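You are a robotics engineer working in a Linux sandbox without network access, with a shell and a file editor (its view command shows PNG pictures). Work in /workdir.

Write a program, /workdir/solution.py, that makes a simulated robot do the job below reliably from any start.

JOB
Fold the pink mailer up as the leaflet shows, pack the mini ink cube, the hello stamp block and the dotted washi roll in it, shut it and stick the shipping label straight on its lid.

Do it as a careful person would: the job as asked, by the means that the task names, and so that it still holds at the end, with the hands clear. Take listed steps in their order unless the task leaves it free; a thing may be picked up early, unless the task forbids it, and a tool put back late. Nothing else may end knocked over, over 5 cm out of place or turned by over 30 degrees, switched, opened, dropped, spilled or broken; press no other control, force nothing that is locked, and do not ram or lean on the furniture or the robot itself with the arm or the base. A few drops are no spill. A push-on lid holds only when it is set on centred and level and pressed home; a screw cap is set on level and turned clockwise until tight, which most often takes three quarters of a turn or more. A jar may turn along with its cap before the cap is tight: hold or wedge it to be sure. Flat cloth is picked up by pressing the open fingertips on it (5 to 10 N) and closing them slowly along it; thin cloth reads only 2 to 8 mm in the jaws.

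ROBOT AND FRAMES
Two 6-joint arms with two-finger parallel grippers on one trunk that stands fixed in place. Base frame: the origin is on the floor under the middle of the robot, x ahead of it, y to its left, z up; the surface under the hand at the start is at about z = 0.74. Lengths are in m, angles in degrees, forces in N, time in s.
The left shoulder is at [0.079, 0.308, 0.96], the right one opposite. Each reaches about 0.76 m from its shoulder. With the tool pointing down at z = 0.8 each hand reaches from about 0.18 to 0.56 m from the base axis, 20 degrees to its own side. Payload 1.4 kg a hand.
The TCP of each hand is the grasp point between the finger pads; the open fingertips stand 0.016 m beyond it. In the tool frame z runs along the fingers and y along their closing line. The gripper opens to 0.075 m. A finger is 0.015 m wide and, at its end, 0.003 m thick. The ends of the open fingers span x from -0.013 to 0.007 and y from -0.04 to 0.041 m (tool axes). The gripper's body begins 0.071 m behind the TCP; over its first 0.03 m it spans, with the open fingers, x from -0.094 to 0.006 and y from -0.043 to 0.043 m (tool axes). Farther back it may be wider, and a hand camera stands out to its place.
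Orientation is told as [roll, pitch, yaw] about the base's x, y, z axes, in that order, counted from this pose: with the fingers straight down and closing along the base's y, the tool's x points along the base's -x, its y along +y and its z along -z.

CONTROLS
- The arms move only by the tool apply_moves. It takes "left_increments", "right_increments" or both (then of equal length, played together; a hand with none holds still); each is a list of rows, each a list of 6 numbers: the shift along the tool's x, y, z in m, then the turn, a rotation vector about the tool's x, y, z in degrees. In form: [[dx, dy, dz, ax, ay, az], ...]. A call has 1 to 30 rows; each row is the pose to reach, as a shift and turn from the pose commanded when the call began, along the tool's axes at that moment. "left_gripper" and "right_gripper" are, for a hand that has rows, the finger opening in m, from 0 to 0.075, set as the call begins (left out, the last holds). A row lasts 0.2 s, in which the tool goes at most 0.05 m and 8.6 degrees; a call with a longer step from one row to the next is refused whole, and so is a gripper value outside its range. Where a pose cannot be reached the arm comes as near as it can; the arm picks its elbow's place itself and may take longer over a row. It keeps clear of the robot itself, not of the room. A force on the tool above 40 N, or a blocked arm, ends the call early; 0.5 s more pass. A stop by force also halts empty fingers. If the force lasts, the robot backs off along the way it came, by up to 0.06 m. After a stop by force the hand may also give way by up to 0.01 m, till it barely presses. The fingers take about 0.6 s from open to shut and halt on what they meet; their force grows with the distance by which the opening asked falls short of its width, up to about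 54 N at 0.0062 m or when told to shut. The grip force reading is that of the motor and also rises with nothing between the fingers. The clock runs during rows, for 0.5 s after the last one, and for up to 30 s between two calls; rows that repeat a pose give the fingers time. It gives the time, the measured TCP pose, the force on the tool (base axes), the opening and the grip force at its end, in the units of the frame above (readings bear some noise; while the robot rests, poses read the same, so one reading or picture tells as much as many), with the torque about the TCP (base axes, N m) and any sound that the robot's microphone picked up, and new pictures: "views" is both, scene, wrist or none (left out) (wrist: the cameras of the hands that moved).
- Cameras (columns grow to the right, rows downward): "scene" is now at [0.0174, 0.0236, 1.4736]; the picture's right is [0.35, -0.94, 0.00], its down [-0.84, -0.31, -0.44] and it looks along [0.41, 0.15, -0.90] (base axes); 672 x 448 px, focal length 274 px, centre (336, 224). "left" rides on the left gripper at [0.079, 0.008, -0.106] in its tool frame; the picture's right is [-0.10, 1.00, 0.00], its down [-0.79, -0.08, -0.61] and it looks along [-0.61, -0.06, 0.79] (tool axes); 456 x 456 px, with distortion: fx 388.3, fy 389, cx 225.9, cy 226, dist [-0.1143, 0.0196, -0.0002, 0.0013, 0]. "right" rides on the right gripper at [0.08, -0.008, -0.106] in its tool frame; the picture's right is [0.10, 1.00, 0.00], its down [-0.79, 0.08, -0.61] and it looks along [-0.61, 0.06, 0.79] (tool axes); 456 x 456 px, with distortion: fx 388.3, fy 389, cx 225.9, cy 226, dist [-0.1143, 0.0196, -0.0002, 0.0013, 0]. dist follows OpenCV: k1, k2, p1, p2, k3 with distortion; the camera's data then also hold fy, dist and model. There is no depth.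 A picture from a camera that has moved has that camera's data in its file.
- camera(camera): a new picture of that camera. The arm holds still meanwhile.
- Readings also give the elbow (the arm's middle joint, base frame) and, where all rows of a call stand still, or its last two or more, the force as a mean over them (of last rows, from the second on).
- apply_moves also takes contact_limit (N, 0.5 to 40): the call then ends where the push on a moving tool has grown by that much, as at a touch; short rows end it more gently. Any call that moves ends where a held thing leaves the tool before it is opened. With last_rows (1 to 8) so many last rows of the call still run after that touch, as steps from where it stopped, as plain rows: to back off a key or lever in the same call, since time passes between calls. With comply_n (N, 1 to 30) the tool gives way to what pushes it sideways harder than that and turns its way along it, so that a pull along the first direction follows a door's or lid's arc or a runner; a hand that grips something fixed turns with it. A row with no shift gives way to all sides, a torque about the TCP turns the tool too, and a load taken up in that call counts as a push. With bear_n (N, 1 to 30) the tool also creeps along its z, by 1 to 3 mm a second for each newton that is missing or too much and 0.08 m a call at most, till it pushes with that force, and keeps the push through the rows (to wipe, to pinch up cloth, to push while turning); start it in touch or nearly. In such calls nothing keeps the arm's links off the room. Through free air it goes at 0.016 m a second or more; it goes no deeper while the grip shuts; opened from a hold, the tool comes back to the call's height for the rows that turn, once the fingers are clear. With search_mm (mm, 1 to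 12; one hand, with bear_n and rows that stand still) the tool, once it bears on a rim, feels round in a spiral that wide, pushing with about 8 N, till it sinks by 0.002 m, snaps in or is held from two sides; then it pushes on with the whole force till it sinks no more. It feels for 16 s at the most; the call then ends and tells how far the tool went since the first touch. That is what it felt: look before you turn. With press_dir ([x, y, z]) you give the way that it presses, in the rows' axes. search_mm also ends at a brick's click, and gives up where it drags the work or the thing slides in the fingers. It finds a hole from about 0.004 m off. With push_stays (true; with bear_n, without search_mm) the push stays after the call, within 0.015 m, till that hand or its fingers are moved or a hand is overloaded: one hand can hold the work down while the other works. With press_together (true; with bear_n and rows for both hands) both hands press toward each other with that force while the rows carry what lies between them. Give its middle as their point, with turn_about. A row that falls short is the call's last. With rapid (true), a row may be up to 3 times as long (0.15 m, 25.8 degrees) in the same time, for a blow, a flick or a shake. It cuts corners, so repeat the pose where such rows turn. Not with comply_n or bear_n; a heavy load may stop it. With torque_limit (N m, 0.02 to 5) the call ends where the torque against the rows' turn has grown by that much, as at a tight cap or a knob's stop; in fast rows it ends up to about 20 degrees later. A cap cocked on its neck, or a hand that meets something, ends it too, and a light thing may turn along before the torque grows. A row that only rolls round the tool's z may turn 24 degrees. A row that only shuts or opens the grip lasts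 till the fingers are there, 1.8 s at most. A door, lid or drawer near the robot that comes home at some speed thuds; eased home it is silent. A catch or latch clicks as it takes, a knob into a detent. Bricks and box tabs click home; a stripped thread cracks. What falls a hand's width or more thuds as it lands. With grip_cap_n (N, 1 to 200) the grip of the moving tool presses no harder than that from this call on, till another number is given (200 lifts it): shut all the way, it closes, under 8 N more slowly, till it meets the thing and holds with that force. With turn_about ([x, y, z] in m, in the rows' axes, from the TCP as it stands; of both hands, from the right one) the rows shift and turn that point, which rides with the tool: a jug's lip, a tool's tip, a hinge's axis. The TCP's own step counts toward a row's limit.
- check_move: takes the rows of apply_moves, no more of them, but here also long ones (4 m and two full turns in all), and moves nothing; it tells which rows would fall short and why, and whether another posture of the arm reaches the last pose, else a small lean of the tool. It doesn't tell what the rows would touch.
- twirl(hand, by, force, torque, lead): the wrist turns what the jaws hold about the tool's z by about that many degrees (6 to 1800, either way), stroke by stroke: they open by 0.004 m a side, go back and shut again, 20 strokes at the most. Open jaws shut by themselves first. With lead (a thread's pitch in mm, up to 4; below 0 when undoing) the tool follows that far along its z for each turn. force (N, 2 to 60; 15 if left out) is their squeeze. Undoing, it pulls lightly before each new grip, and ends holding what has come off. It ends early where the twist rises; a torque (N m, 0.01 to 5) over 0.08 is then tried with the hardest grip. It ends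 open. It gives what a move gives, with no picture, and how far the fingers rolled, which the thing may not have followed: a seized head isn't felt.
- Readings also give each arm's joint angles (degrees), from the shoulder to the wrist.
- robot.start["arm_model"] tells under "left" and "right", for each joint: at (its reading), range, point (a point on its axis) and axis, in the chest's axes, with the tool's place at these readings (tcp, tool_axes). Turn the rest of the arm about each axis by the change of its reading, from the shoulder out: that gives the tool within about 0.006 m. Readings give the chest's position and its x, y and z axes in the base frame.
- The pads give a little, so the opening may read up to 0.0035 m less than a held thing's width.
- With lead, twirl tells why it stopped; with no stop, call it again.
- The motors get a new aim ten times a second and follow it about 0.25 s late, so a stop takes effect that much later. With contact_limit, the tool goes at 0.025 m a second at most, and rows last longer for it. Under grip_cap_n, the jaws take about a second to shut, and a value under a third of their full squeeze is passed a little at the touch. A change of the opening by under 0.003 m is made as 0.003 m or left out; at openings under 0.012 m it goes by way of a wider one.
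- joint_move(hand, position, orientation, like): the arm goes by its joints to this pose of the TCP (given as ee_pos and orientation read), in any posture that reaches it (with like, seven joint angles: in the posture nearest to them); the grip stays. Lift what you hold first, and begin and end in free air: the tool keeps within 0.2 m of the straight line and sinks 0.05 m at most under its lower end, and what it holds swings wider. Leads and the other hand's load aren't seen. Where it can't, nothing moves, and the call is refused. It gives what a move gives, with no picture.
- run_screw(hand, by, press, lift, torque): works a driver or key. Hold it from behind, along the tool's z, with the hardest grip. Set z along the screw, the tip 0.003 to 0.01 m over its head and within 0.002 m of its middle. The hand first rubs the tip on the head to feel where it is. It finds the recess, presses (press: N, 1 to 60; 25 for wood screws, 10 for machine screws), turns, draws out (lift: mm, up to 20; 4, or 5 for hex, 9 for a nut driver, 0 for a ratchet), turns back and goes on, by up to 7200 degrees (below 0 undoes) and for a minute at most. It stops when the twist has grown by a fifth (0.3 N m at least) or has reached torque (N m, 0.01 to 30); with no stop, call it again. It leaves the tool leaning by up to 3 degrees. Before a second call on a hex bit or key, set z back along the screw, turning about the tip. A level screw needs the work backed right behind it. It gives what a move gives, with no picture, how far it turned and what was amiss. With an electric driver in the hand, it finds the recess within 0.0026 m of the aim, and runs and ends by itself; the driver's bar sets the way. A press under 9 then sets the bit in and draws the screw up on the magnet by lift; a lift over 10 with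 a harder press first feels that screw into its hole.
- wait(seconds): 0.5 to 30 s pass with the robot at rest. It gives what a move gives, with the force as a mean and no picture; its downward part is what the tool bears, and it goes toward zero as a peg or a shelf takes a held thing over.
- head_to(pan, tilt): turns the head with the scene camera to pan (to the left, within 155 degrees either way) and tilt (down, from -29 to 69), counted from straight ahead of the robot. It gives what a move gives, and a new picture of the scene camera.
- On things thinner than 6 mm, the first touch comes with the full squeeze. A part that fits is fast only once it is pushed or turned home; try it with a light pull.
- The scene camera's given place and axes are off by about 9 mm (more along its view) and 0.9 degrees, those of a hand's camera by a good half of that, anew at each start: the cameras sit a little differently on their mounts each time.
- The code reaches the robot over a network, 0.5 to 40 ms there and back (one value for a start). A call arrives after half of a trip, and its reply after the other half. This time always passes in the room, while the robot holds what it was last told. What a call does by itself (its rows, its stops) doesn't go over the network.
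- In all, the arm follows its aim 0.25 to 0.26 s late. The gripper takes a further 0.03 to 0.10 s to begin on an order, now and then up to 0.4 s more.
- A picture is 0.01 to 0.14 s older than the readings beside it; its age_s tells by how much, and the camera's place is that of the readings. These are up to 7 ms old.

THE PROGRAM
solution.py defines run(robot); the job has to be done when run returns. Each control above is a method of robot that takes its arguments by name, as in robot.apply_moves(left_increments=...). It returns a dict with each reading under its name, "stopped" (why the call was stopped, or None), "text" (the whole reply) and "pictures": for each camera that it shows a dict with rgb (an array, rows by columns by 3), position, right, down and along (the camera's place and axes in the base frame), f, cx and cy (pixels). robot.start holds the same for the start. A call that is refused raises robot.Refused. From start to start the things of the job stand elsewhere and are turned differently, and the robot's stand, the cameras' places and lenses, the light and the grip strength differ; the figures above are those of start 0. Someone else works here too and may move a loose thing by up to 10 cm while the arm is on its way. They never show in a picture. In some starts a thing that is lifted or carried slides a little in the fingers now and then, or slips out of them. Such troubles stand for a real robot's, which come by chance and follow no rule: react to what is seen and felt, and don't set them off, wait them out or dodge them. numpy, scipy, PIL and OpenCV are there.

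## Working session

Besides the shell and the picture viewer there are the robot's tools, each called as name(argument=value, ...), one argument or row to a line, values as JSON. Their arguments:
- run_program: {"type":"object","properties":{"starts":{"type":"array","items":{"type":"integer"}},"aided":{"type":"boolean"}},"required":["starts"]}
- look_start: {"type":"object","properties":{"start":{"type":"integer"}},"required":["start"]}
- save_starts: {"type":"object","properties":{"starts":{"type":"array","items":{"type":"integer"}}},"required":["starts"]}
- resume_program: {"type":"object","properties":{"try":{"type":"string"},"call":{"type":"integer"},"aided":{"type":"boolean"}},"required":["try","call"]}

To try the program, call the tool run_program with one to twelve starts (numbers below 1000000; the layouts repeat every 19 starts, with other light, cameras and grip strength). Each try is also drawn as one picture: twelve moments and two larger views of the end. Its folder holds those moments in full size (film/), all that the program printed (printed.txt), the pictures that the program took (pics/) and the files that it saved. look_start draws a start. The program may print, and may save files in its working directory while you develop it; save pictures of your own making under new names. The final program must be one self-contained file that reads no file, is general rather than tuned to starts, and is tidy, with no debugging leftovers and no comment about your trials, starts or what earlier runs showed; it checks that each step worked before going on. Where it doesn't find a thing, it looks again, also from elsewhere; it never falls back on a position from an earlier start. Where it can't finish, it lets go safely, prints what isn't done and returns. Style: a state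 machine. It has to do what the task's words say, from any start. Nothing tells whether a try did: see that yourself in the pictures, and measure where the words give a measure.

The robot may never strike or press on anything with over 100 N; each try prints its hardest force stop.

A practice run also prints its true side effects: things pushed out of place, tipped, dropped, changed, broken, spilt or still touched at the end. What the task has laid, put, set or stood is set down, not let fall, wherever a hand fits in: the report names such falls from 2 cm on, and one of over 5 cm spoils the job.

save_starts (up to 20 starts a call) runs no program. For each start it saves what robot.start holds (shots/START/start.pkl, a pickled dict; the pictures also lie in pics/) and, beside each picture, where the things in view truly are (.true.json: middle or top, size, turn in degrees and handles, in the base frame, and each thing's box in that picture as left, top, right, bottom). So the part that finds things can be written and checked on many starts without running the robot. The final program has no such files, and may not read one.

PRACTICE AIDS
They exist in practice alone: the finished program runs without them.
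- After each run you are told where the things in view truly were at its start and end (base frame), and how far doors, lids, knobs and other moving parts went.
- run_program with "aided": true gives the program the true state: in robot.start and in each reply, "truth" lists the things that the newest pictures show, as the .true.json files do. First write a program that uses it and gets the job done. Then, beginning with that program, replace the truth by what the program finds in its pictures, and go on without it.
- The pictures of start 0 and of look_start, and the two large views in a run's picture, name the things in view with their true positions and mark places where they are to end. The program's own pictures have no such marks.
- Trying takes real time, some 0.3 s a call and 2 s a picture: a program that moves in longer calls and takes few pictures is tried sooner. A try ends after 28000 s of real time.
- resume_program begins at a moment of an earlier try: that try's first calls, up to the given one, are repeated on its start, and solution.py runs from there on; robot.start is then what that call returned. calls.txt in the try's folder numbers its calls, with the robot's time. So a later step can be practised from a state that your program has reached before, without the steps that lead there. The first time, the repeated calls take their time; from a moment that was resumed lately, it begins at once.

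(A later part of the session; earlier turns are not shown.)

```bash
cd /workdir && dev/py - <<'E'
import sys; sys.path.insert(0,'dev')
from ed import *
sub('''    hand.approach(shifted(pose(start - 20), way_in))
    hand.go(shifted(pose(start - 20), 18 * EY), pose(start - 20))
''','''    hand.approach(hand.off_the_walls(shifted(pose(start - 20), way_in)))
    hand.go(hand.off_the_walls(shifted(pose(start - 20), 18 * EY)), pose(start - 20))
''')
sub('''range(140, 9, -10)), shifted(pose(0), way_in), speed=80)''','''range(140, 9, -10)), hand.off_the_walls(shifted(pose(0), way_in)), speed=80)''')
sub('''    def travel(self, pose, gap=0):
''','''    def off_the_walls(self, pose):
        """The pose, with the hand more upright if its wrist would come near a side wall of the booth."""
        def room(pose):
            chain = self.body.chain(self.name, self.body.joints_for(self.name, self.world(pose))[0])
            return min(16, clearance(self.name, chain, 0, self.room.walls))

        return max((frame(pose[:3, 3], turn(tilt * EX) @ pose[:3, :3]) for tilt in (0, 6, 12, 18)), key=room)

    def travel(self, pose, gap=0):
''')
sub('''        lumps = [place(self.mat, lump) for lump in (leaflet, lattice((280, 282), (-520, 520), (0, 110)), *walls)]
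''','''        self.walls = skin([place(self.mat, wall) for wall in walls], 16)
        lumps = [place(self.mat, lump) for lump in (leaflet, lattice((280, 282), (-520, 520), (0, 110)))]
''')
sub('''        self.fixed = skin(lumps + [lattice(*BASE_PLATE + self.shyness * vec(-1, 1))], 16)
''','''        self.fixed = np.vstack([self.walls, skin(lumps + [lattice(*BASE_PLATE + self.shyness * vec(-1, 1))], 16)])
''')
sub('''        self.fixed, self.parked = None, {}
''','''        self.walls, self.fixed, self.parked = None, None, {}
''')
E
cat src/58_strokes.py | sed -n '1,136p;163,178p;205,450p'
```

```text
# ---------------------------------------------------------------------------------------------
# Holding the mailer still

def hold_floor(hand):
    press_on(hand, "floor", [stance((0, 42, CARD), 90, (35, 90), at=(6, 0, 0))], 56, 24)


def hold_floor_middle(hand):
    press_on(hand, "floor's middle", [stance((0, 18, CARD), 90, (40, 90), at=(6, 0, 0))], 56, 24)


def hold_side_wall(hand):
    press_on(hand, "side wall", [stance((-10, 110, CARD), side, (36, side), at=(6, 0, 0)) for side in (100, 90, 110)], 40, 26)


def hold_side_flap(hand):
    press_on(hand, "side flap", [stance((-12, 172, CARD), side, (38, side), at=(6, 0, 0)) for side in range(105, 131, 5)], 30, 18)


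def hold_wall_top(hand):
    press_on(hand, "wall top", [stance((10, 79, 56.5), 190, (31, 90))], 0, 17, inward=0.15)


def hold_label(hand):
    spot = (LABEL_PLACE + 26 * EX) * (1, SIDE[hand.name], 1)
    poses = [stance(spot, camera_side, (lean, towards), at=(6, 0, 0))
             for camera_side, lean, towards in lattice((90, 112, 135), (15, 28, 40, 47), (90, 72, 58, 45))]
    press_on(hand, "label", poses, 0, 11)


def press_on(hand, part, poses, gap, force, inward=0.0):
    if hand.holds != part:
        pose = hand.roomiest(poses, gap, force)
        hand.approach(shifted(pose, 22 * EZ), gap)
        hand.go(shifted(pose, 8 * EZ), speed=40)
        hand.settle()
        hand.holds = part
        for push in (2, force):
            hand.go(pose, speed=20, push=-push * vec(0, inward, 1))
        require(norm(hand.miss() / (24, 24, 11)) < 1, f"the fingers do not stay on the {part}")


def on_front_wall(z):
    return stance((-HALF_DEPTH, 45, z), 90, (42, 90), at=(6, 0, 0))


def hold_front_wall(hand):
    if hand.holds != "pinch":
        hand.approach(on_front_wall(80), 34)
        hand.go(on_front_wall(33))
        hand.settle()
        pinch_wall(hand)


def slide_tray(hand, goal):
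    """Takes the tray along by the wall that is held."""
    hand.go(hand.here())
    hand.body.move(hand.name, goal @ inverse(hand.tracker.box) @ hand.body.goal(hand.name), speed=30)
    hand.tracker.put_box(*plan_of(goal), 10, 8)
    hand.let_go()
    hand.room.look([hand.name])


def pinch_wall(hand):
    hand.holds = "pinch"
    hand.pinch(30)
    require(0.5 < hand.gap() < 9, "the front wall is not in the fingers")
    hand.go(hand.here(), push=-14 * EZ)


# ---------------------------------------------------------------------------------------------
# Folding. A crease keeps a good half of its greatest bend, so most are bent well past their place.
# Card that lies flat is first raised by friction, with a fingertip pressed against its edge.

def polar(angle):
    return vec(cos(angle), sin(angle))


def pry_lid(hand, force):
    """Raises the lid and the back wall a little by the tuck flap's side edge."""
    def pose(angle, out=0, up=0):
        ahead, height = (160 if angle else 163) * polar(angle)
        return stance((HALF_DEPTH + ahead, 67.4 + out, height + up), 180, (max(25, angle), 180), (6, 90), at=(6, 30, 0))

    def push(angle, inward, onward):
        return -onward * sin(angle), -inward, onward * cos(angle)

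    hand.approach(pose(0, 8, 20), 60)
    hand.go(pose(0, 7, 1), speed=40)
    hand.go(pose(0, 3), speed=20, push=push(0, 1, -2.5))
    hand.go(pose(0), push=push(0, force, -2.5))
    up, down = range(4, 49, 4), range(44, 19, -4)
    hand.go(*map(pose, up), push=[push(angle, force, 1) for angle in up])
    require(hand.miss()[1] > -17, "the lid has slipped off the finger")
    hand.dwell(1.5)
    hand.go(*map(pose, down), pose(20, 10), push=[push(angle, force * (angle - 20) / 28, 0) for angle in down])
    hand.go(pose(20, 20, 40))


def behind_lid(angle, radius=168, off=0):
    lean, depth, towards, y = between(angle, (8, 56, 9, 117, 52), (22, 56, 9, 130, 38), (35, 56, 8, 128, 38),
                                      (60, 55, 5, 102, 38), (85, 54, 1, 88, 38), (125, 40, 0, 86, 40))
    return stance(on("lid", (HALF_DEPTH + radius, y, -depth - off), back=angle), 180, (lean, towards), at=(6, 0, 0))


def lift_lid(hand, top):
    """Slips the shut fingers under the raised tuck flap and swings the back wall up to an angle.
    Returns the angle from which they did."""
    start = max(8.0, hand.tracker.angles["back"] - 8)
    hand.approach(shifted(behind_lid(start), vec(0, 84 - behind_lid(start)[1, 3], 6)))
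    hand.go(shifted(hand.here(), vec(0, -10, -6)), behind_lid(start))
    angles = np.linspace(start, top, 12)
    hand.stroke(map(behind_lid, angles), [(-0.7 * sin(angle), -0.8, 0.7 * cos(angle)) for angle in angles], 70)
    return start


def swing_lid(hand, top):
    """Bends the back wall to an angle and lets it spring back."""
    start = lift_lid(hand, top)
    hand.go(*map(behind_lid, np.linspace(top, max(start, top / 3), 6)), speed=90)
    hand.by(0, 50, 10)


def bend_back_wall_over(hand, top, force):
    def near_crease(angle):
        return behind_lid(angle, 44, max(0, 140 - angle) / 2)

    lift_lid(hand, 135)
    hand.go(near_crease(135))
    hand.stroke(map(near_crease, (135, 142, top, top)), [(-2.2, 0, 0), (-3.3, 0, -2), *[force * vec(-0.5, 0, -0.65)] * 2], 20)
    hand.dwell(8)
    hand.go(*map(near_crease, range(140, 109, -10)))
    hand.by(16, 0, 0)
    hand.by(0, 110, 0)


        return stance(point, 170, (lean, towards))

    bend_far(hand, pose, lambda ear: (*(-1.2 * polar(ear)), 0), hand.angle("back ear") - 12, end, (0, 35, 30))


def tuck_front_ear(hand, end):
    def pose(ear):
        camera_side, lean, towards, height = between(
            ear, (-20, 98, 36, 108, 12), (60, 106, 42, 110, 12), (85, 108, 43, 104, 14), (120, 94, 46, 90, 16),
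            (160, 88, 50, 76, 20))
        point = (-HALF_DEPTH - height, EAR_HINGE + 38, -3 - 4 * abs(sin(ear)))
        return stance(on("left front ear", point, front=89, left_front_ear=ear), camera_side, (lean, towards))

    bend_far(hand, pose, lambda ear: (*(1.2 * polar(-ear)), 0), hand.angle("front ear") - 2, end, (0, 25, 40))


    hand.go(at_flat_ear(0, 54, 1), speed=40)
    hand.go(at_flat_ear(0, 50), speed=20, push=(0, -1, -2.5))
    hand.go(at_flat_ear(0), push=(0, -force, -2.5))
    angles = range(10, 71, 10)
    pushes = [(0, *(0.5 * polar(a + 90) - np.interp(a, (30, 70), (force, 2)) * polar(a))) for a in angles]
    hand.stroke(map(at_flat_ear, angles), pushes, 42)
    hand.go(at_flat_ear(60, 60), at_flat_ear(30, 62))


def stand_front_ear(hand):
    if apart(hand.here(), at_flat_ear(30, 62))[0] > 8:
        hand.approach(at_flat_ear(30, 62))
    hand.go(*(at_flat_ear(*spot, tilt=15) for spot in ((5, 52), (5, 42), (25, 34))),
            *(at_flat_ear(angle, 32, tilt=10) for angle in range(45, 151, 15)), push=(0, -0.5, 0))
    hand.dwell(8)
    hand.go(*(at_flat_ear(angle, 32, tilt=10) for angle in range(135, 59, -15)))
    hand.by(0, 5, 35)


def lift_front_wall(hand):
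    """Bends the front wall up, using its standing ear as a handle."""
    def pose(front, up=0):
        point = on("left front ear", (-82, 120, CARD / 2), front=front, left_front_ear=90)
        return stance(point + up * EZ, 180, (front / 4, 0), at=(0, 0, -6))

    start = hand.tracker.angles["front"]
    hand.approach(pose(start, 30), 34)
    hand.go(pose(start))
    hand.settle()
    hand.holds = "pinch"
    for force in (4, 3, 5, 2, 4):  # the ear has to swivel between the pads, and a light grip comes out unevenly
        if hand.gap() < 10:
            hand.body.grip(hand.name, 16)
        hand.pinch(force)
        if 4.5 < hand.body.reply[hand.name + "_grasp_force"] < 11:
            break
    angles = np.linspace(start + 3, 92, 18)
    hand.stroke(map(pose, angles), [5 * vec(sin(angle + 42), 0, cos(angle + 42)) for angle in angles], 30)
    hand.dwell(3)
    hand.stroke(map(pose, (82, 72, 62)), np.zeros((3, 3)), 40)
    hand.let_go()


def raise_front_wall(hand):
    """Pushes the half raised front wall upright with one finger and takes hold of it."""
    def pose(front):
        x, y, z = on("front", (-104.3, 45, 0), front=front)
        return stance((x, y, max(z - 20, 6)), 90, (42, 90), at=(6, -28, 0))

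    angles = np.linspace(hand.tracker.angles["front"], 90, 8)
    hand.approach(shifted(pose(angles[0]), vec(-9, 0, 45)), 56)
    hand.go(shifted(pose(angles[0]), vec(-9, 0, 0)))
    hand.stroke(map(pose, angles), [(3, 0, 2 * cos(angle)) for angle in angles], 40)
    hand.go(shifted(on_front_wall(22), vec(16, 0, 9)), gap=32, push=(2, 0, 0), speed=25)
    hand.go(shifted(on_front_wall(22), vec(4, 0, 8)), gap=10, speed=25)
    hand.go(on_front_wall(22), speed=30)
    pinch_wall(hand)


def on_side_flap(outer, top, inner, reach):
    """y and z of a point on the back of the side flap's last panel."""
    return (vec(HALF_WIDTH, CARD / 2) + WALL * polar(outer) + (INNER_HINGE - TOP_HINGE) * polar(outer + top)
            + reach * polar(outer + top + inner) + 1.8 * polar(outer + top + inner - 90))


def at_side_flap(spot, tilt=-2, gap=0):
    """The fingertip that is nearer the middle at (y, z)."""
    lean = np.interp(spot[0], (120, 165), (22, 0))
    return stance((-28, *spot), 180, (lean, 180), (tilt, 90), at=(6, -gap / 2 - 1, 0))


def curl_side_flap(hand, force):
    """Raises the side flap's end, after easing its creases out of the way they lay."""
    def seat(push):
        hand.go(at_side_flap((202, 4)), at_side_flap((200, 1)), speed=50)
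        hand.go(at_side_flap((196, 0.5)), speed=20, push=(0, -1, -2.5))
        hand.go(at_side_flap((195, 0.5)), push=(0, -push, -2.5))

    def pose(angle, radius=57):
        return at_side_flap(vec(138, 0.3) + radius * polar(angle))

    hand.approach(at_side_flap((204, 40)))
    hand.go(at_side_flap((204, 10)))
    seat(force - 1)
    hand.go(pose(13), speed=20, push=(0, 1 - force, 0))
    hand.go(*[pose(13, 58)] * 5, pose(13, 64), push=[(0, -push, 0) for push in (2, 1.3, 0.8, 0.4, 0, 0)])
    seat(force)
    angles = range(5, 76, 5)
    pushes = [(0, *(0.5 * polar(min(a, 42) + 90) - np.interp(a, (30, 60, 75), (force + 1, 4, 2.5)) * polar(min(a, 42))))
              for a in angles]
    hand.stroke(map(pose, angles), pushes)
    hand.go(at_side_flap((175, 45)), at_side_flap((202, 40)))


def raise_side_wall(hand):
    """Stands the outer wall up and brings the rest of the flap over its top."""
    hand.travel(at_side_flap((202, 40)))
    hand.go(at_side_flap((200, 12), 6))
    for gap, stages in ((0, ((0, 30, 5), (0, 38, 8), (3, 42, 10), (10, 48, 11), (20, 50, 11), (30, 50, 11), (40, 52, 11))),
                        (16, ((50, 54, 12),)), (33, ((60, 58, 12),)), (50, ((68, 62, 13),)), (62, ((72, 67, 13), (75, 70, 13)))):
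        poses, pushes = [], []
        for outer, top, inner in stages:
            tilt, slope = np.interp(outer, (0, 10, 40, 75), (6, 10, 10, 32)), outer + top + inner
            tip, edge = on_side_flap(outer, top, inner, 31), on_side_flap(outer, top, inner, 52)
            poses.append(at_side_flap(tip if slope > 101 - tilt else edge - 21 * polar(101 - tilt), tilt, gap))
            lever = (tip if slope > 91 else edge) - (HALF_WIDTH, CARD / 2)
            pushes.append((0, *force_for(lever, lever - WALL * polar(outer), (80, 65))))
        hand.stroke(poses, pushes, 45, gap=gap)


def force_for(first_lever, second_lever, moments):
    """The force in a plane that has given moments about two creases."""
    return np.linalg.solve([(-lever[1], lever[0]) for lever in (first_lever, second_lever)], moments)


def roll_side_wall(hand):
    """The outer finger stands the outer wall right up, and only then the inner one leads the rest down over the ears."""
    hand.body.clicked = False
    for top, inner, gap, reach, tilt, *push in (
            (68, 12, 45, 32, 28, -1.5, -0.5), (76, 16, 44, 31, 20, -0.7, -2), (80, 35, 39, 31, 10, 0, -3),
            (85, 52, 34, 33, 1, 0.5, -3), (90, 62, 30, 36, -2, 0.5, -2), (90, 70, 25, 37, -3, 0.5, -1),
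            (90, 84, 15, 37, 0, 0.5, 1.5)):
        pose, lag = at_side_flap(on_side_flap(89, top, inner, reach), tilt, gap), 3 + inner / 18
        for _ in range(3):
            hand.go(pose, push=(0, *push), gap=gap, grip_cap_n=35)
            if hand.miss()[2] < lag:
                break
            hand.go(pose, push=(0, push[0] + 2.5, push[1]))  # frees the outer pad, which clings to the wall
        require((hand.miss()[1:] < (12, lag + 7)).all(), "the inner wall does not go down")


def click_side_wall(hand):
    """Squeezes the doubled wall, which brings its tab over the slot, and cants the fingers, which drags it down."""
    def pose(tilt, depth):
        gap = 9 + depth * abs(sin(tilt))
        return at_side_flap((75, 55 - depth * cos(tilt) + gap * sin(tilt)), tilt, gap)

    hand.holds = "pinch"
    for depth, force in ((36, 9), (39, 14), (42, 5)):
        if not hand.body.clicked:
            for _ in range(3):
                hand.go(pose(1, depth), gap=16, push=(0, 1, 2))
                hand.pinch(35)
                if hand.gap() < 10.5:
                    break
            hand.go(*(pose(tilt, depth) for tilt in range(0, -12, -1)), push=(0, 0.5, -6), gap=0, grip_cap_n=force)
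    hand.let_go()
    hand.by(0, 0, 20)


def press_side_wall(hand):
    press_on(hand, "wall top", [stance((-5, 82, 57), 90, (7, 90), at=(6, 0, 0))], 24, 22)
    hand.let_go()


def fold_tuck_flap(hand):
    def pose(flap, out=0):
        bent = folded(np.eye(4), {"back": 90, "lid": -flap / 5.5, "flap": flap})["flap"]
        upright = folded(np.eye(4), {"back": 90})["flap"]
        return bent @ inverse(upright) @ stance((HALF_DEPTH, 46 + out, 168), 90, (50, 90), at=(6, 0, 0))

    start = max(0.0, hand.tracker.angles["flap"])
    hand.approach(pose(start, 55), 40)
    hand.go(pose(start))
    hand.settle()
    hand.holds = "pinch"
    hand.pinch(25)
    hand.go(*map(pose, np.linspace(start, 83, 17)))
    hand.dwell(6)
    hand.go(*map(pose, range(80, 44, -5)))
    hand.go(hand.here(), gap=36)
    hand.holds = None
    hand.go(pose(45, 55))
    hand.body.arms[hand.name].in_step = False


def over_lid(point, lean, finger):
    return stance(point, 90, (28, 90), (lean, 180), at=(6, finger, 0))


def on_lid(lid):
    return over_lid(on("lid", (LID_HINGE + 67, 0, 0), back=90, lid=lid), 15, 26)


def open_lid(hand):
    """Swings a half shut lid back by its tuck flap."""
    def pose(lid):
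        return stance(on("flap", (FLAP_HINGE + 16, 42, 24), back=90, lid=lid, flap=45), 180, (56, 95), at=(6, 0, 0))

    angles = np.linspace(hand.tracker.angles["lid"] + 3, -22, 10)
    hand.approach(shifted(pose(angles[0]), 55 * EY))
    hand.go(*map(pose, angles), pose(0), pose(25))
    hand.by(0, 55, 0)


def steer_lid(hand, softness):
    """Brings the lid down with the fingers apart: one tip bends the flap in behind the front wall, then the other
    bears on the lid. At first the lid gives way to the push on the flap, the more the softer its crease has become."""
    hinge, start = on("back", (LID_HINGE, 0, CARD / 2), back=90), hand.tracker.angles["lid"]

    def stage(lid, gap, flap, reach, *moments):
        point, crease = (on("flap", (FLAP_HINGE + x, 0, 0), back=90, lid=lid, flap=flap) for x in (reach, 0))
        return (over_lid(point, np.interp(lid, (20, 60), (22, 38)), -gap / 2),
                np.insert(force_for((point - hinge)[::2], (point - crease)[::2], moments), 1, 0))

    poses, pushes = zip(*(stage(start + softness * give, 44, *rest) for give, *rest in (
        (0, 46, 35, 0, 0), (7, 55, 36, 50, 24), (11, 65, 36, 80, 45), (12, 78, 35, 90, 70), (12, 92, 34, 90, 100))))
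    hand.approach(shifted(poses[0], vec(0, 90, 25)), 44)
    hand.go(shifted(poses[0], vec(4, 0, 14)))
    hand.settle()
    hand.stroke(poses, pushes, 35)
    extra = np.zeros(2)
    for lid, gap, *rest in ((15, 44, 104, 33, 110, 105), (26, 40, 110, 32, 140, 100), (37, 36, 113, 32, 170, 100),
                            (47, 36, 114, 32, 180, 100), (56, 36, 114, 31, 190, 100), (63, 36, 114, 31, 190, 100),
                            (73, 36, 109, 31, 200, 95)):
        pose, push = stage(max(lid, start + 12 * softness), gap, *rest)
        goal = (place(pose, (6, -gap / 2, 0)) - hinge) * (1, 0, 1)
        ways = np.array([unit(goal), cross(EY, unit(goal))])
        for _ in range(4):
            hand.stroke([pose, pose], [push - extra @ ways] * 2, 35, gap=gap, grip_cap_n=5)
            tip = goal + hand.miss() * (1, 0, 1)
            lags = vec(norm(tip) - norm(goal), ways[1] @ tip / 2)
            extra = np.clip(extra + 0.25 * lags, -0.5, (2.5, 1.5))
            if lags.max() < 2.5:
                break
        require(lags.max() < 6, "the lid does not come down with its flap bent in")
    hand.go(on_lid(76) @ frame((0, 8, 0)), push=-3 * EZ)


def press_lid(hand):
    hand.go(on_lid(76), gap=52, push=-3 * EZ)
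    hand.stroke(map(on_lid, (83, 90, 90)), -np.outer((4, 4, 7), EZ), 25)
    require(hand.miss()[2] < 14, "the lid does not go down")
    hand.stroke([on_lid(90)] * 2, -np.outer((10, 14), EZ))
    hand.dwell(5)
    hand.go(hand.here())
    hand.by(0, 0, 40)
```

```bash
cd /workdir && dev/py dev/build.py final && wc -l solution.py && awk 'length>120' solution.py | wc -l && awk 'length>125' solution.py | wc -l; head -40 solution.py; dev/py - <<'E'
import ast,re,collections
s=open('solution.py').read(); t=ast.parse(s); W=collections.Counter(re.findall(r'\w+',s))
names=set()
for n in ast.walk(t):
    if isinstance(n,(ast.FunctionDef,ast.ClassDef)): names.add(n.name)
    if isinstance(n,ast.Name) and isinstance(n.ctx,ast.Store): names.add(n.id)
    if isinstance(n,ast.Attribute) and isinstance(n.ctx,ast.Store): names.add(n.attr)
    if isinstance(n,ast.arg): names.add(n.arg)
    if isinstance(n,ast.alias): names.add(n.asname or n.name)
print([n for n in names if W[n]<2])
for f in ast.walk(t):
    if isinstance(f,ast.FunctionDef):
        used={n.id for n in ast.walk(f) if isinstance(n,ast.Name) and isinstance(n.ctx,ast.Load)}
        un=[a.arg for a in f.args.args if a.arg not in used and a.arg!='self']+[n.id for n in ast.walk(f) if isinstance(n,ast.Name) and isinstance(n.ctx,ast.Store) and n.id not in used and n.id!='_']
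        if un: print(f.name,un)
E
```

```text
2664 solution.py
22
11
"""Folds a card mailer, packs three things in it, shuts it and labels it."""
import contextlib
import functools
import itertools
import re

import cv2
import numpy as np
from scipy.ndimage import map_coordinates
from scipy.spatial import ConvexHull
from scipy.spatial.transform import Rotation

# Lengths are in mm and angles in degrees. The world frame is the base frame with z = 0 on the mat.
MAT_HEIGHT = 749.0
HANDS = ("left", "right")
SIDE = {"left": 1, "right": -1}
OTHER = {"left": "right", "right": "left"}
EX, EY, EZ = np.eye(3)
DOWN = np.diag([-1.0, 1.0, -1.0])
TIP_BEYOND_TCP = 16.0
OPEN = 75.0


class Trouble(Exception):
    """A step did not work."""


def require(condition, complaint):
    if not condition:
        raise Trouble(complaint)


def vec(*values):
    return np.array(values, float)


def norm(v):
    return np.linalg.norm(v, axis=-1)


['on_level']
```

```bash
cd /workdir && awk 'length>120' solution.py; grep -n "def follow\|\.follow(\|\.settle(\|within=\|tries=" solution.py | grep -v "settle()" 
```

```text
        near, wide = (cv2.GaussianBlur(tinted, (0, 0), self.half[1] / k, borderType=cv2.BORDER_CONSTANT) for k in (3, 1))
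            plan = best_plan(lambda plans: contrast(plans, max(shift, pixel)).sum(axis=(0, 2)), plan, reach, shift, twist, angle)
        return super().spots(view, hidden, mat, level - self.height / 3) + ([] if self.pose is None else [self.pose[:3, 3]])
        offset = steps[8:-8][best] + 0.25 * np.clip((before - after) / np.minimum(before - 2 * peak + after, -1e-5), -2, 2)
            self.note(self.robot.joint_move(hand=hand, position=position.tolist(), like=self.reply[hand + "_joint angles"],
        leaflet = [(LEAFLET_FOOT + LEAFLET_SLOPE * (z + 9) + x, y, z) for x, y, z in lattice((0, 2), (-215, 215), (0, 258))]
            first, last = (shifted(end, vec(0, aside * SIDE[hand], max(level + rise - end[2, 3], 0))) for end in (start, pose))
        ways += [[start, shifted(start, 50 * EZ), self.parked[hand], shifted(pose, vec(0, aside * SIDE[hand], 70)), pose]
            bearings = [(home + side, -18, home + side) for side in (0, -90, 60)] + [(home, 12, home), (90, 30, -40), (90, 25, 0)]
    press_on(hand, "side wall", [stance((-10, 110, CARD), side, (36, side), at=(6, 0, 0)) for side in (100, 90, 110)], 40, 26)
    press_on(hand, "side flap", [stance((-12, 172, CARD), side, (38, side), at=(6, 0, 0)) for side in range(105, 131, 5)], 30, 18)
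    hand.stroke(map(near_crease, (135, 142, top, top)), [(-2.2, 0, 0), (-3.3, 0, -2), *[force * vec(-0.5, 0, -0.65)] * 2], 20)
            ear, (0, 42, 83, 10, 0), (22, 48, 84, 10, 0), (45, 50, 85, 12, 0), (68, 55, 90, 17, 0), (85, 60, 102, 22, 0),
        sway = min(0.6 * max(wing - start, 0), np.interp(wing, (20, 50, 90, 160), (12, 10, 0, -5.5)))  # the lid gives way
    for gap, stages in ((0, ((0, 30, 5), (0, 38, 8), (3, 42, 10), (10, 48, 11), (20, 50, 11), (30, 50, 11), (40, 52, 11))),
                        (16, ((50, 54, 12),)), (33, ((60, 58, 12),)), (50, ((68, 62, 13),)), (62, ((72, 67, 13), (75, 70, 13)))):
    """The outer finger stands the outer wall right up, and only then the inner one leads the rest down over the ears."""
        if all(room.allows(hand, [shifted(grasp, up * EZ)], gap, points, 8) for up, gap in ((4, gap_for(item)), (36, OPEN))):
    stops = [(max(high, -8), 175 * SIDE[hand], 28), (high, 125 * SIDE[hand], 70), (high, y, 70), (x - 4, y, 26), (x - 3, y, 14),
        if can_carry(room, hand, item, [shifted(pose @ item.grasp(*grasp), 28 * EZ), way_into_box(box, hand, item)[0]], points):
            if room.allows(hand, [shifted(pose, 4 * EZ), shifted(pose, way + 4 * EZ), pose @ frame(-45 * EZ)], OPEN, points, 7):
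            sights = (room.vantage(hand, place(tracker.box, (x, 0, 0)), *bearing) for x in (20, 75) for bearing in BEARINGS[::-1])
1115:    def follow(self, paths, speed=60.0, pushes=None, grips=None, **options):
1129:        self.follow({hand: poses}, speed, {hand: push}, None if gap is None else {hand: gap}, **options)
1135:    def settle(self, *hands, within=0.7, tries=3):
1440:        self.body.settle(self.name)
1979:    body.settle(hand)
2130:    body.settle(hand)
2152:    body.settle(hand)
2561:        body.settle(name)
2576:            body.settle(name)
```

```bash
cd /workdir && grep -n "follow\|on_level\|settle" dev/harness.py dev/dry.py | head; dev/py - <<'E'
import sys; sys.path.insert(0,'dev')
from ed import *
sub('''    def on_level(self, pixels, height):
        rays, eye = self.rays(pixels), self.pose[:3, 3]
        return eye + rays * ((height - eye[2]) / np.minimum(rays[:, 2:], -1e-3))

''','')
sub('''        near, wide = (cv2.GaussianBlur(tinted, (0, 0), self.half[1] / k, borderType=cv2.BORDER_CONSTANT) for k in (3, 1))
''','''        near, wide = (cv2.GaussianBlur(tinted, (0, 0), blur, borderType=cv2.BORDER_CONSTANT)
                      for blur in (self.half[1] / 3, self.half[1]))
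''')
sub('''            plan = best_plan(lambda plans: contrast(plans, max(shift, pixel)).sum(axis=(0, 2)), plan, reach, shift, twist, angle)
''','''            plan = best_plan(lambda plans: contrast(plans, max(shift, pixel)).sum(axis=(0, 2)),
                             plan, reach, shift, twist, angle)
''')
sub('''        return super().spots(view, hidden, mat, level - self.height / 3) + ([] if self.pose is None else [self.pose[:3, 3]])
''','''        last = [] if self.pose is None else [self.pose[:3, 3]]
        return super().spots(view, hidden, mat, level - self.height / 3) + last
''')
sub('''        offset = steps[8:-8][best] + 0.25 * np.clip((before - after) / np.minimum(before - 2 * peak + after, -1e-5), -2, 2)
''','''        bend = np.minimum(before - 2 * peak + after, -1e-5)
        offset = steps[8:-8][best] + 0.25 * np.clip((before - after) / bend, -2, 2)
''')
sub('''            self.note(self.robot.joint_move(hand=hand, position=position.tolist(), like=self.reply[hand + "_joint angles"],
                                            orientation=list(self.reply[hand + "_orientation"])))
''','''            self.note(self.robot.joint_move(hand=hand, position=position.tolist(),
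                                            orientation=list(self.reply[hand + "_orientation"]),
                                            like=self.reply[hand + "_joint angles"]))
''')
sub('''        leaflet = [(LEAFLET_FOOT + LEAFLET_SLOPE * (z + 9) + x, y, z) for x, y, z in lattice((0, 2), (-215, 215), (0, 258))]
''','''        leaflet = [(LEAFLET_FOOT + LEAFLET_SLOPE * (z + 9) + x, y, z)
                   for x, y, z in lattice((0, 2), (-215, 215), (0, 258))]
''')
sub('''            first, last = (shifted(end, vec(0, aside * SIDE[hand], max(level + rise - end[2, 3], 0))) for end in (start, pose))
''','''            first, last = (shifted(end, aside * outward + max(level + rise - end[2, 3], 0) * EZ) for end in ways[0])
''')
sub('''        ways = [[start, pose]]
''','''        ways, outward = [[start, pose]], SIDE[hand] * EY
''')
sub('''shifted(pose, vec(0, aside * SIDE[hand], 70)), pose]''','''shifted(pose, aside * outward + 70 * EZ), pose]''')
sub('''            bearings = [(home + side, -18, home + side) for side in (0, -90, 60)] + [(home, 12, home), (90, 30, -40), (90, 25, 0)]
''','''            bearings = [(home + side, -18, home + side) for side in (0, -90, 60)]
            bearings += [(home, 12, home), (90, 30, -40), (90, 25, 0)]
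''')
sub('''    press_on(hand, "side wall", [stance((-10, 110, CARD), side, (36, side), at=(6, 0, 0)) for side in (100, 90, 110)], 40, 26)
''','''    poses = [stance((-10, 110, CARD), side, (36, side), at=(6, 0, 0)) for side in (100, 90, 110)]
    press_on(hand, "side wall", poses, 40, 26)
''')
sub('''    press_on(hand, "side flap", [stance((-12, 172, CARD), side, (38, side), at=(6, 0, 0)) for side in range(105, 131, 5)], 30, 18)
''','''    poses = [stance((-12, 172, CARD), side, (38, side), at=(6, 0, 0)) for side in range(105, 131, 5)]
    press_on(hand, "side flap", poses, 30, 18)
''')
sub('''    hand.stroke(map(near_crease, (135, 142, top, top)), [(-2.2, 0, 0), (-3.3, 0, -2), *[force * vec(-0.5, 0, -0.65)] * 2], 20)
''','''    push = force * vec(-0.5, 0, -0.65)
    hand.stroke(map(near_crease, (135, 142, top, top)), [(-2.2, 0, 0), (-3.3, 0, -2), push, push], 20)
''')
sub('''            ear, (0, 42, 83, 10, 0), (22, 48, 84, 10, 0), (45, 50, 85, 12, 0), (68, 55, 90, 17, 0), (85, 60, 102, 22, 0),
            (92, 54, 135, 27, 0), (105, 45, 155, 27, 0), (130, 45, 164, 26, 6), (160, 45, 173, 25, 8))
''','''            ear, (0, 42, 83, 10, 0), (22, 48, 84, 10, 0), (45, 50, 85, 12, 0),
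            (68, 55, 90, 17, 0), (85, 60, 102, 22, 0), (92, 54, 135, 27, 0),
            (105, 45, 155, 27, 0), (130, 45, 164, 26, 6), (160, 45, 173, 25, 8))
''')
sub('''np.interp(wing, (20, 50, 90, 160), (12, 10, 0, -5.5)))  # the lid gives way''','''np.interp(wing, (20, 50, 90, 160), (12, 10, 0, -5.5)))''')
sub('''    so as not to slide towards the crease."""''','''    so as not to slide towards the crease. The lid sways under the push."""''')
sub('''    for gap, stages in ((0, ((0, 30, 5), (0, 38, 8), (3, 42, 10), (10, 48, 11), (20, 50, 11), (30, 50, 11), (40, 52, 11))),
                        (16, ((50, 54, 12),)), (33, ((60, 58, 12),)), (50, ((68, 62, 13),)), (62, ((72, 67, 13), (75, 70, 13)))):
''','''    stages_by_gap = {0: [(0, 30, 5), (0, 38, 8), (3, 42, 10), (10, 48, 11), (20, 50, 11), (30, 50, 11), (40, 52, 11)],
                     16: [(50, 54, 12)], 33: [(60, 58, 12)], 50: [(68, 62, 13)], 62: [(72, 67, 13), (75, 70, 13)]}
    for gap, stages in stages_by_gap.items():
''')
sub('''"""The outer finger stands the outer wall right up, and only then the inner one leads the rest down over the ears."""''','''"""The outer finger stands the outer wall right up. Only then the inner one leads the rest down over the ears."""''')
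sub('''        if all(room.allows(hand, [shifted(grasp, up * EZ)], gap, points, 8) for up, gap in ((4, gap_for(item)), (36, OPEN))):
''','''        if all(room.allows(hand, [shifted(grasp, up * EZ)], gap, points, 8)
               for up, gap in ((4, gap_for(item)), (36, OPEN))):
''')
sub('''    stops = [(max(high, -8), 175 * SIDE[hand], 28), (high, 125 * SIDE[hand], 70), (high, y, 70), (x - 4, y, 26), (x - 3, y, 14),
             (x, y, CARD + 4)]''','''    stops = [(max(high, -8), 175 * SIDE[hand], 28), (high, 125 * SIDE[hand], 70), (high, y, 70),
             (x - 4, y, 26), (x - 3, y, 14), (x, y, CARD + 4)]''')
sub('''        if can_carry(room, hand, item, [shifted(pose @ item.grasp(*grasp), 28 * EZ), way_into_box(box, hand, item)[0]], points):
''','''        lifted = shifted(pose @ item.grasp(*grasp), 28 * EZ)
        if can_carry(room, hand, item, [lifted, way_into_box(box, hand, item)[0]], points):
''')
sub('''            if room.allows(hand, [shifted(pose, 4 * EZ), shifted(pose, way + 4 * EZ), pose @ frame(-45 * EZ)], OPEN, points, 7):
''','''            stops = [shifted(pose, 4 * EZ), shifted(pose, way + 4 * EZ), pose @ frame(-45 * EZ)]
            if room.allows(hand, stops, OPEN, points, 7):
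''')
sub('''            sights = (room.vantage(hand, place(tracker.box, (x, 0, 0)), *bearing) for x in (20, 75) for bearing in BEARINGS[::-1])
''','''            sights = (room.vantage(hand, place(tracker.box, (x, 0, 0)), *bearing)
                      for x in (20, 75) for bearing in BEARINGS[::-1])
''')
redef("    def follow(", "")
redef("    def move(", '''    def move(self, hand, *poses, speed=60.0, push=(0, 0, 0), gap=None, **options):
        """Leads a hand straight through poses."""
        steps = in_steps({hand: [self.goal(hand), *poses]}, speed * ROW_TIME, min(6.0, speed / 8))[hand]
        self.play({hand: [self.reaching(hand, pose) for pose in steps]}, {hand: push},
                  None if gap is None else {hand: gap}, **options)

''')
sub('''    # -- commands
''','''    def reaching(self, hand, pose):
        q, room = self.joints_for(hand, pose)
        require(room >= 1, f"the {hand} hand cannot reach {pose[:3, 3].round()}")
        return q

    # -- commands
''')
sub('''            ends[hand], room = self.joints_for(hand, pose)
            if room < 1:
                raise Trouble(f"the {hand} hand cannot reach {pose[:3, 3].round()}")
''','''            ends[hand] = self.reaching(hand, pose)
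''')
redef("    def settle(self, *hands", '''    def settle(self, hand):
        """Trims the command until a free hand is where it was sent."""
        for _ in range(3):
            if apart(self.pose(hand), self.goal(hand))[0] <= 0.7:
                return
            arm = self.arms[hand]
            miss = arm.goal - read_joints(self.reply, hand)
            miss[0] += JOINT_PLAY[0] * arm.heading[0]
            turned_back = (miss * arm.heading < 0) & (np.abs(miss) > 0.08)
            arm.trim = np.where(turned_back, 0, arm.trim + miss)
            arm.heading = np.where(turned_back, np.sign(miss), arm.heading)
            self.play({hand: [arm.goal]})

''')
E
sed -n '/    def play/,/def get_in_step/p' src/50_motion.py; dev/py dev/build.py final;  awk 'length>120' solution.py; dev/py dev/build.py lib; timeout 500 dev/py dev/dry.py 10 1 2>&1 | tail -8 | cut -c1-300
```

```text
dev/harness.py:86:def where(skip=('go','move','follow','swing','by','stroke','play','send','spy_send','where','step','run','main','grip','st','spy_update','<genexpr>','<lambda>')):
dev/dry.py:21:    Body.view=lambda s,n:None; Body.settle=lambda *a,**k:None; Body.get_in_step=lambda *a:None; Room.sees=lambda r,t,v:not(t is r.label and F.g[job.worker.name]<5)
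    def play(self, joint_paths, pushes=None, grips=None, **options):
        """Plays joint paths together; a hand's push changes evenly to its new value."""
        count = max(len(path) for path in joint_paths.values())
        commands = {}
        for hand, path in joint_paths.items():
            path = list(path) + [path[-1]] * (count - len(path))
            push = np.asarray((pushes or {}).get(hand, np.zeros(3)), float)
            if push.ndim == 1:
                old = self.arms[hand].push
                push = [old + (push - old) * min(1.0, (k + 1) / min(count, 2)) for k in range(count)]
            commands[hand] = [self.command_for(hand, q, push[min(k, len(push) - 1)]) for k, q in enumerate(path)]
        self.send(commands, grips, **options)

    def move(self, hand, *poses, speed=60.0, push=(0, 0, 0), gap=None, **options):
        """Leads a hand straight through poses."""
        steps = in_steps({hand: [self.goal(hand), *poses]}, speed * ROW_TIME, min(6.0, speed / 8))[hand]
        self.play({hand: [self.reaching(hand, pose) for pose in steps]}, {hand: push},
                  None if gap is None else {hand: gap}, **options)

    def grip(self, hand, gap, **options):
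        """Sets the fingers' opening and waits for them."""
        self.send({hand: [self.arms[hand].command] * 2}, {hand: gap}, **options)

    def settle(self, hand):
        """Trims the command until a free hand is where it was sent."""
        for _ in range(3):
            if apart(self.pose(hand), self.goal(hand))[0] <= 0.7:
                return
            arm = self.arms[hand]
            miss = arm.goal - read_joints(self.reply, hand)
            miss[0] += JOINT_PLAY[0] * arm.heading[0]
            turned_back = (miss * arm.heading < 0) & (np.abs(miss) > 0.08)
            arm.trim = np.where(turned_back, 0, arm.trim + miss)
            arm.heading = np.where(turned_back, np.sign(miss), arm.heading)
            self.play({hand: [arm.goal]})

    def get_in_step(self, hand):
10 purple[ 293 -463 -75 ] tan[ 228 -500 45 ] teal[ 228 -415 90 ] drag[338 -96 -9 ] drag[362 -92 -9 ] drag[386 -80 0 ] tan[ 341 -122 -9 ] | raise_lid/swing_lid> r-leaf -2, raise_lid/swing_lid r-leaf -1, stand_back/bend_back_wall_over r-leaf 1, first_back_ear/tuck_back_ear> r-leaf 3, first_back_ear/tu
1 teal[592 305 90 ] | raise_lid/pry_lid l-CMDhh 2, side_wall/click_side_wall r-hh 4, pack/park> l-hh 3 25s
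```

```bash
cd /workdir && dev/py dev/build.py dev && df -h . | tail -1
```

```text
/dev/vda        252G   16G   66G  20% /
```

run_program(
  starts=[223,224,225,226,227,228,229,230,231,232,233,238],
  aided=true,
)

```text
start 223: the program ran to its end; ended at 1070 s after 731 calls; force stops 0; side effects: none; picture: runs/118_start223/film.png
truly, at the start (base frame, m): pink mailer middle [0.477, 0.015, 0.75], turned -149.0 degrees; mini ink cube middle [0.322, 0.148, 0.758], turned -54.0 degrees; pink mailer inside top [0.479, 0.012, 0.752], turned -149.0 degrees; hello stamp block middle [0.491, 0.21, 0.758], turned 96.0 degrees; dotted washi roll middle [0.544, 0.309, 0.757], turned -116.0 degrees; shipping label middle [0.477, -0.369, 0.824], turned -91.0 degrees; pink mailer right inner wall middle [0.333, -0.072, 0.75], turned to -0.0 degrees (shut 90.0, open 0.0); pink mailer right wall top middle [0.357, -0.057, 0.75], turned to -0.0 degrees (shut 90.0, open 0.0); pink mailer right outer wall middle [0.383, -0.041, 0.75], turned to 0.0 degrees (shut 90.0, open 0.0); pink mailer right back ear middle [0.429, -0.103, 0.75], turned to 0.0 degrees (shut 90.0, open 0.0); pink mailer right front ear middle [0.35, 0.028, 0.75], turned to -0.0 degrees (shut 90.0, open 0.0); pink mailer right lid wing middle [0.479, -0.165, 0.75], turned to 0.0 degrees (shut 90.0, open 0.0); green project mat middle [0.468, -0.054, 0.744], turned -91.0 degrees; pink mailer front wall middle [0.437, 0.082, 0.75], turned to 0.0 degrees (shut 90.0, open 0.0); pink mailer back wall middle [0.518, -0.052, 0.75], turned to -0.0 degrees (shut 90.0, open 0.0); pink mailer left front ear middle [0.525, 0.134, 0.75], turned to -0.0 degrees (shut 90.0, open 0.0)
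truly, at the end (base frame, m): shipping label middle [0.364, -0.021, 0.803], turned -91.0 degrees; label feeder middle [0.522, -0.37, 0.786], turned -91.0 degrees; pink mailer left wall top middle [0.364, 0.08, 0.804], turned to 79.6 degrees (shut 90.0, open 0.0); pink mailer left outer wall middle [0.365, 0.083, 0.777], turned to 89.6 degrees (shut 90.0, open 0.0); pink mailer left inner wall middle [0.364, 0.076, 0.779], turned to 99.5 degrees (shut 90.0, open 0.0); pink mailer right wall top middle [0.361, -0.081, 0.804], turned to 86.1 degrees (shut 90.0, open 0.0); pink mailer right outer wall middle [0.36, -0.084, 0.777], turned to 89.5 degrees (shut 90.0, open 0.0); pink mailer right inner wall middle [0.361, -0.077, 0.778], turned to 93.1 degrees (shut 90.0, open 0.0); pink mailer right lid wing middle [0.361, -0.071, 0.782], turned to 95.0 degrees (shut 90.0, open 0.0); pink mailer lid middle [0.363, 0.0, 0.801], turned to 91.5 degrees (shut 90.0, open 0.0); pink mailer front wall middle [0.311, 0.001, 0.777], turned to 89.3 degrees (shut 90.0, open 0.0); pink mailer tuck flap middle [0.314, 0.001, 0.776], turned to 88.0 degrees (shut 90.0, open 0.0)
truly, parts that move: pink mailer right inner wall turns from 90 (shut) to 0 (open) degrees: -0 at the start, -0 to 109.7 on the way, 93.1 at the end; pink mailer right wall top turns from 90 (shut) to 0 (open) degrees: -0 at the start, -0.2 to 98.7 on the way, 86.1 at the end; pink mailer right outer wall turns from 90 (shut) to 0 (open) degrees: 0 at the start, -0.2 to 90.5 on the way, 89.5 at the end; pink mailer right back ear turns from 90 (shut) to 0 (open) degrees: 0 at the start, -8.6 to 155.9 on the way, 90.1 at the end; pink mailer right front ear turns from 90 (shut) to 0 (open) degrees: -0 at the start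, -0 to 152.5 on the way, 89.4 at the end; pink mailer right lid wing turns from 90 (shut) to 0 (open) degrees: 0 at the start, 0 to 160 on the way, 95 at the end; pink mailer front wall turns from 90 (shut) to 0 (open) degrees: 0 at the start, 0 to 91.3 on the way, 89.3 at the end; pink mailer back wall turns from 90 (shut) to 0 (open) degrees: -0 at the start, -0 to 146.2 on the way, 91.2 at the end
pack: the stamp block is not in the fingers
The mailer is folded, packed, shut and labelled.

start 224: the program ran to its end; ended at 1129 s after 780 calls; force stops 0; side effects: none; picture: runs/118_start224/film.png
truly, at the start (base frame, m): pink mailer middle [0.424, -0.052, 0.75], turned 121.0 degrees; mini ink cube middle [0.198, 0.212, 0.758], turned 45.0 degrees; pink mailer inside top [0.42, -0.055, 0.752], turned 121.0 degrees; hello stamp block middle [0.294, 0.18, 0.758], turned -162.0 degrees; dotted washi roll middle [0.42, 0.172, 0.757], turned -10.0 degrees; shipping label middle [0.383, -0.375, 0.824], turned -91.0 degrees; pink mailer lid middle [0.291, -0.132, 0.75], turned to -0.0 degrees (shut 90.0, open 0.0); pink mailer right inner wall middle [0.336, 0.092, 0.75], turned to -0.0 degrees (shut 90.0, open 0.0); pink mailer back wall middle [0.357, -0.093, 0.75], turned to -0.0 degrees (shut 90.0, open 0.0); pink mailer right wall top middle [0.351, 0.067, 0.75], turned to -0.0 degrees (shut 90.0, open 0.0); pink mailer left lid wing middle [0.338, -0.211, 0.75], turned to 0.0 degrees (shut 90.0, open 0.0); pink mailer tuck flap middle [0.229, -0.17, 0.75], turned to -0.0 degrees (shut 90.0, open 0.0); pink mailer right lid wing middle [0.244, -0.055, 0.75], turned to 0.0 degrees (shut 90.0, open 0.0); green project mat middle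 [0.374, -0.06, 0.744], turned -91.0 degrees; pink mailer right outer wall middle [0.367, 0.042, 0.75], turned to 0.0 degrees (shut 90.0, open 0.0); pink mailer left back ear middle [0.411, -0.18, 0.75], turned to 0.0 degrees (shut 90.0, open 0.0)
truly, at the end (base frame, m): shipping label middle [0.366, -0.081, 0.803], turned -93.0 degrees; label feeder middle [0.428, -0.376, 0.786], turned -91.0 degrees; pink mailer right wall top middle [0.368, -0.138, 0.804], turned to 80.8 degrees (shut 90.0, open 0.0); pink mailer right outer wall middle [0.368, -0.141, 0.777], turned to 89.5 degrees (shut 90.0, open 0.0); pink mailer right inner wall middle [0.369, -0.134, 0.779], turned to 98.4 degrees (shut 90.0, open 0.0); pink mailer left wall top middle [0.375, 0.022, 0.804], turned to 80.1 degrees (shut 90.0, open 0.0); pink mailer left inner wall middle [0.374, 0.019, 0.779], turned to 99.0 degrees (shut 90.0, open 0.0); pink mailer lid middle [0.372, -0.058, 0.801], turned to 91.4 degrees (shut 90.0, open 0.0); pink mailer front wall middle [0.32, -0.056, 0.777], turned to 89.2 degrees (shut 90.0, open 0.0); pink mailer tuck flap middle [0.323, -0.056, 0.776], turned to 88.2 degrees (shut 90.0, open 0.0)
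truly, parts that move: pink mailer lid turns from 90 (shut) to 0 (open) degrees: -0 at the start, -10.2 to 91.5 on the way, 91.4 at the end; pink mailer right inner wall turns from 90 (shut) to 0 (open) degrees: -0 at the start, -0 to 110 on the way, 98.4 at the end; pink mailer back wall turns from 90 (shut) to 0 (open) degrees: -0 at the start, -0 to 143.6 on the way, 91.3 at the end; pink mailer right wall top turns from 90 (shut) to 0 (open) degrees: -0 at the start, -0.2 to 98.7 on the way, 80.8 at the end; pink mailer left lid wing turns from 90 (shut) to 0 (open) degrees: 0 at the start, 0 to 159 on the way, 92.6 at the end; pink mailer tuck flap turns from 90 (shut) to 0 (open) degrees: -0 at the start, -0 to 117.7 on the way, 88.2 at the end; pink mailer right lid wing turns from 90 (shut) to 0 (open) degrees: 0 at the start, 0 to 156.9 on the way, 93.1 at the end; pink mailer right outer wall turns from 90 (shut) to 0 (open) degrees: 0 at the start, 0 to 90.5 on the way, 89.5 at the end
square_up: the left hand cannot reach [342. -90.   4.]
The mailer is folded, packed, shut and labelled.

start 225: the program ran to its end; ended at 1046 s after 710 calls; force stops 0; side effects: none; picture: runs/118_start225/film.png
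truly, at the start (base frame, m): pink mailer middle [0.437, 0.053, 0.75], turned 154.0 degrees; mini ink cube middle [0.251, 0.228, 0.758], turned 41.0 degrees; pink mailer inside top [0.435, 0.049, 0.752], turned 154.0 degrees; hello stamp block middle [0.445, 0.405, 0.758], turned 101.0 degrees; dotted washi roll middle [0.523, 0.264, 0.757], turned -74.0 degrees; shipping label middle [0.428, -0.281, 0.824], turned -92.0 degrees; pink mailer right front ear middle [0.378, 0.167, 0.75], turned to -0.0 degrees (shut 90.0, open 0.0); pink mailer right inner wall middle [0.285, 0.127, 0.75], turned to -0.0 degrees (shut 90.0, open 0.0); label feeder middle [0.473, -0.283, 0.786], turned -92.0 degrees; pink mailer right wall top middle [0.311, 0.114, 0.75], turned to -0.0 degrees (shut 90.0, open 0.0); pink mailer right outer wall middle [0.338, 0.101, 0.75], turned to 0.0 degrees (shut 90.0, open 0.0); pink mailer front wall middle [0.471, 0.123, 0.75], turned to 0.0 degrees (shut 90.0, open 0.0); pink mailer tuck flap middle [0.337, -0.151, 0.75], turned to -0.0 degrees (shut 90.0, open 0.0); pink mailer right back ear middle [0.311, 0.029, 0.75], turned to 0.0 degrees (shut 90.0, open 0.0); green project mat middle [0.421, 0.034, 0.744], turned -92.0 degrees; pink mailer left front ear middle [0.562, 0.077, 0.75], turned to -0.0 degrees (shut 90.0, open 0.0)
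truly, at the end (base frame, m): shipping label middle [0.361, 0.018, 0.803], turned -94.0 degrees; label feeder middle [0.473, -0.282, 0.786], turned -92.0 degrees; pink mailer left wall top middle [0.367, 0.119, 0.804], turned to 80.1 degrees (shut 90.0, open 0.0); pink mailer left outer wall middle [0.367, 0.123, 0.777], turned to 89.6 degrees (shut 90.0, open 0.0); pink mailer left inner wall middle [0.367, 0.116, 0.779], turned to 99.0 degrees (shut 90.0, open 0.0); pink mailer right wall top middle [0.357, -0.041, 0.804], turned to 80.0 degrees (shut 90.0, open 0.0); pink mailer right outer wall middle [0.357, -0.044, 0.777], turned to 89.6 degrees (shut 90.0, open 0.0); pink mailer right inner wall middle [0.357, -0.037, 0.779], turned to 99.1 degrees (shut 90.0, open 0.0); pink mailer right lid wing middle [0.358, -0.031, 0.782], turned to 94.8 degrees (shut 90.0, open 0.0)
truly, parts that move: pink mailer right front ear turns from 90 (shut) to 0 (open) degrees: -0 at the start, -0 to 153.9 on the way, 89.4 at the end; pink mailer right inner wall turns from 90 (shut) to 0 (open) degrees: -0 at the start, -0 to 109.9 on the way, 99.1 at the end; pink mailer right wall top turns from 90 (shut) to 0 (open) degrees: -0 at the start, -0.2 to 99.3 on the way, 80 at the end; pink mailer right outer wall turns from 90 (shut) to 0 (open) degrees: 0 at the start, 0 to 90.5 on the way, 89.6 at the end; pink mailer front wall turns from 90 (shut) to 0 (open) degrees: 0 at the start, 0 to 91.4 on the way, 89.3 at the end; pink mailer tuck flap turns from 90 (shut) to 0 (open) degrees: -0 at the start, -0 to 118.4 on the way, 88 at the end; pink mailer right back ear turns from 90 (shut) to 0 (open) degrees: 0 at the start, -7.3 to 153.3 on the way, 90.5 at the end; pink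 mailer left front ear turns from 90 (shut) to 0 (open) degrees: -0 at the start, -0 to 152.4 on the way, 89.4 at the end
The mailer is folded, packed, shut and labelled.

start 226: the program ran to its end; ended at 1085 s after 733 calls; force stops 0; side effects: none; picture: runs/118_start226/film.png
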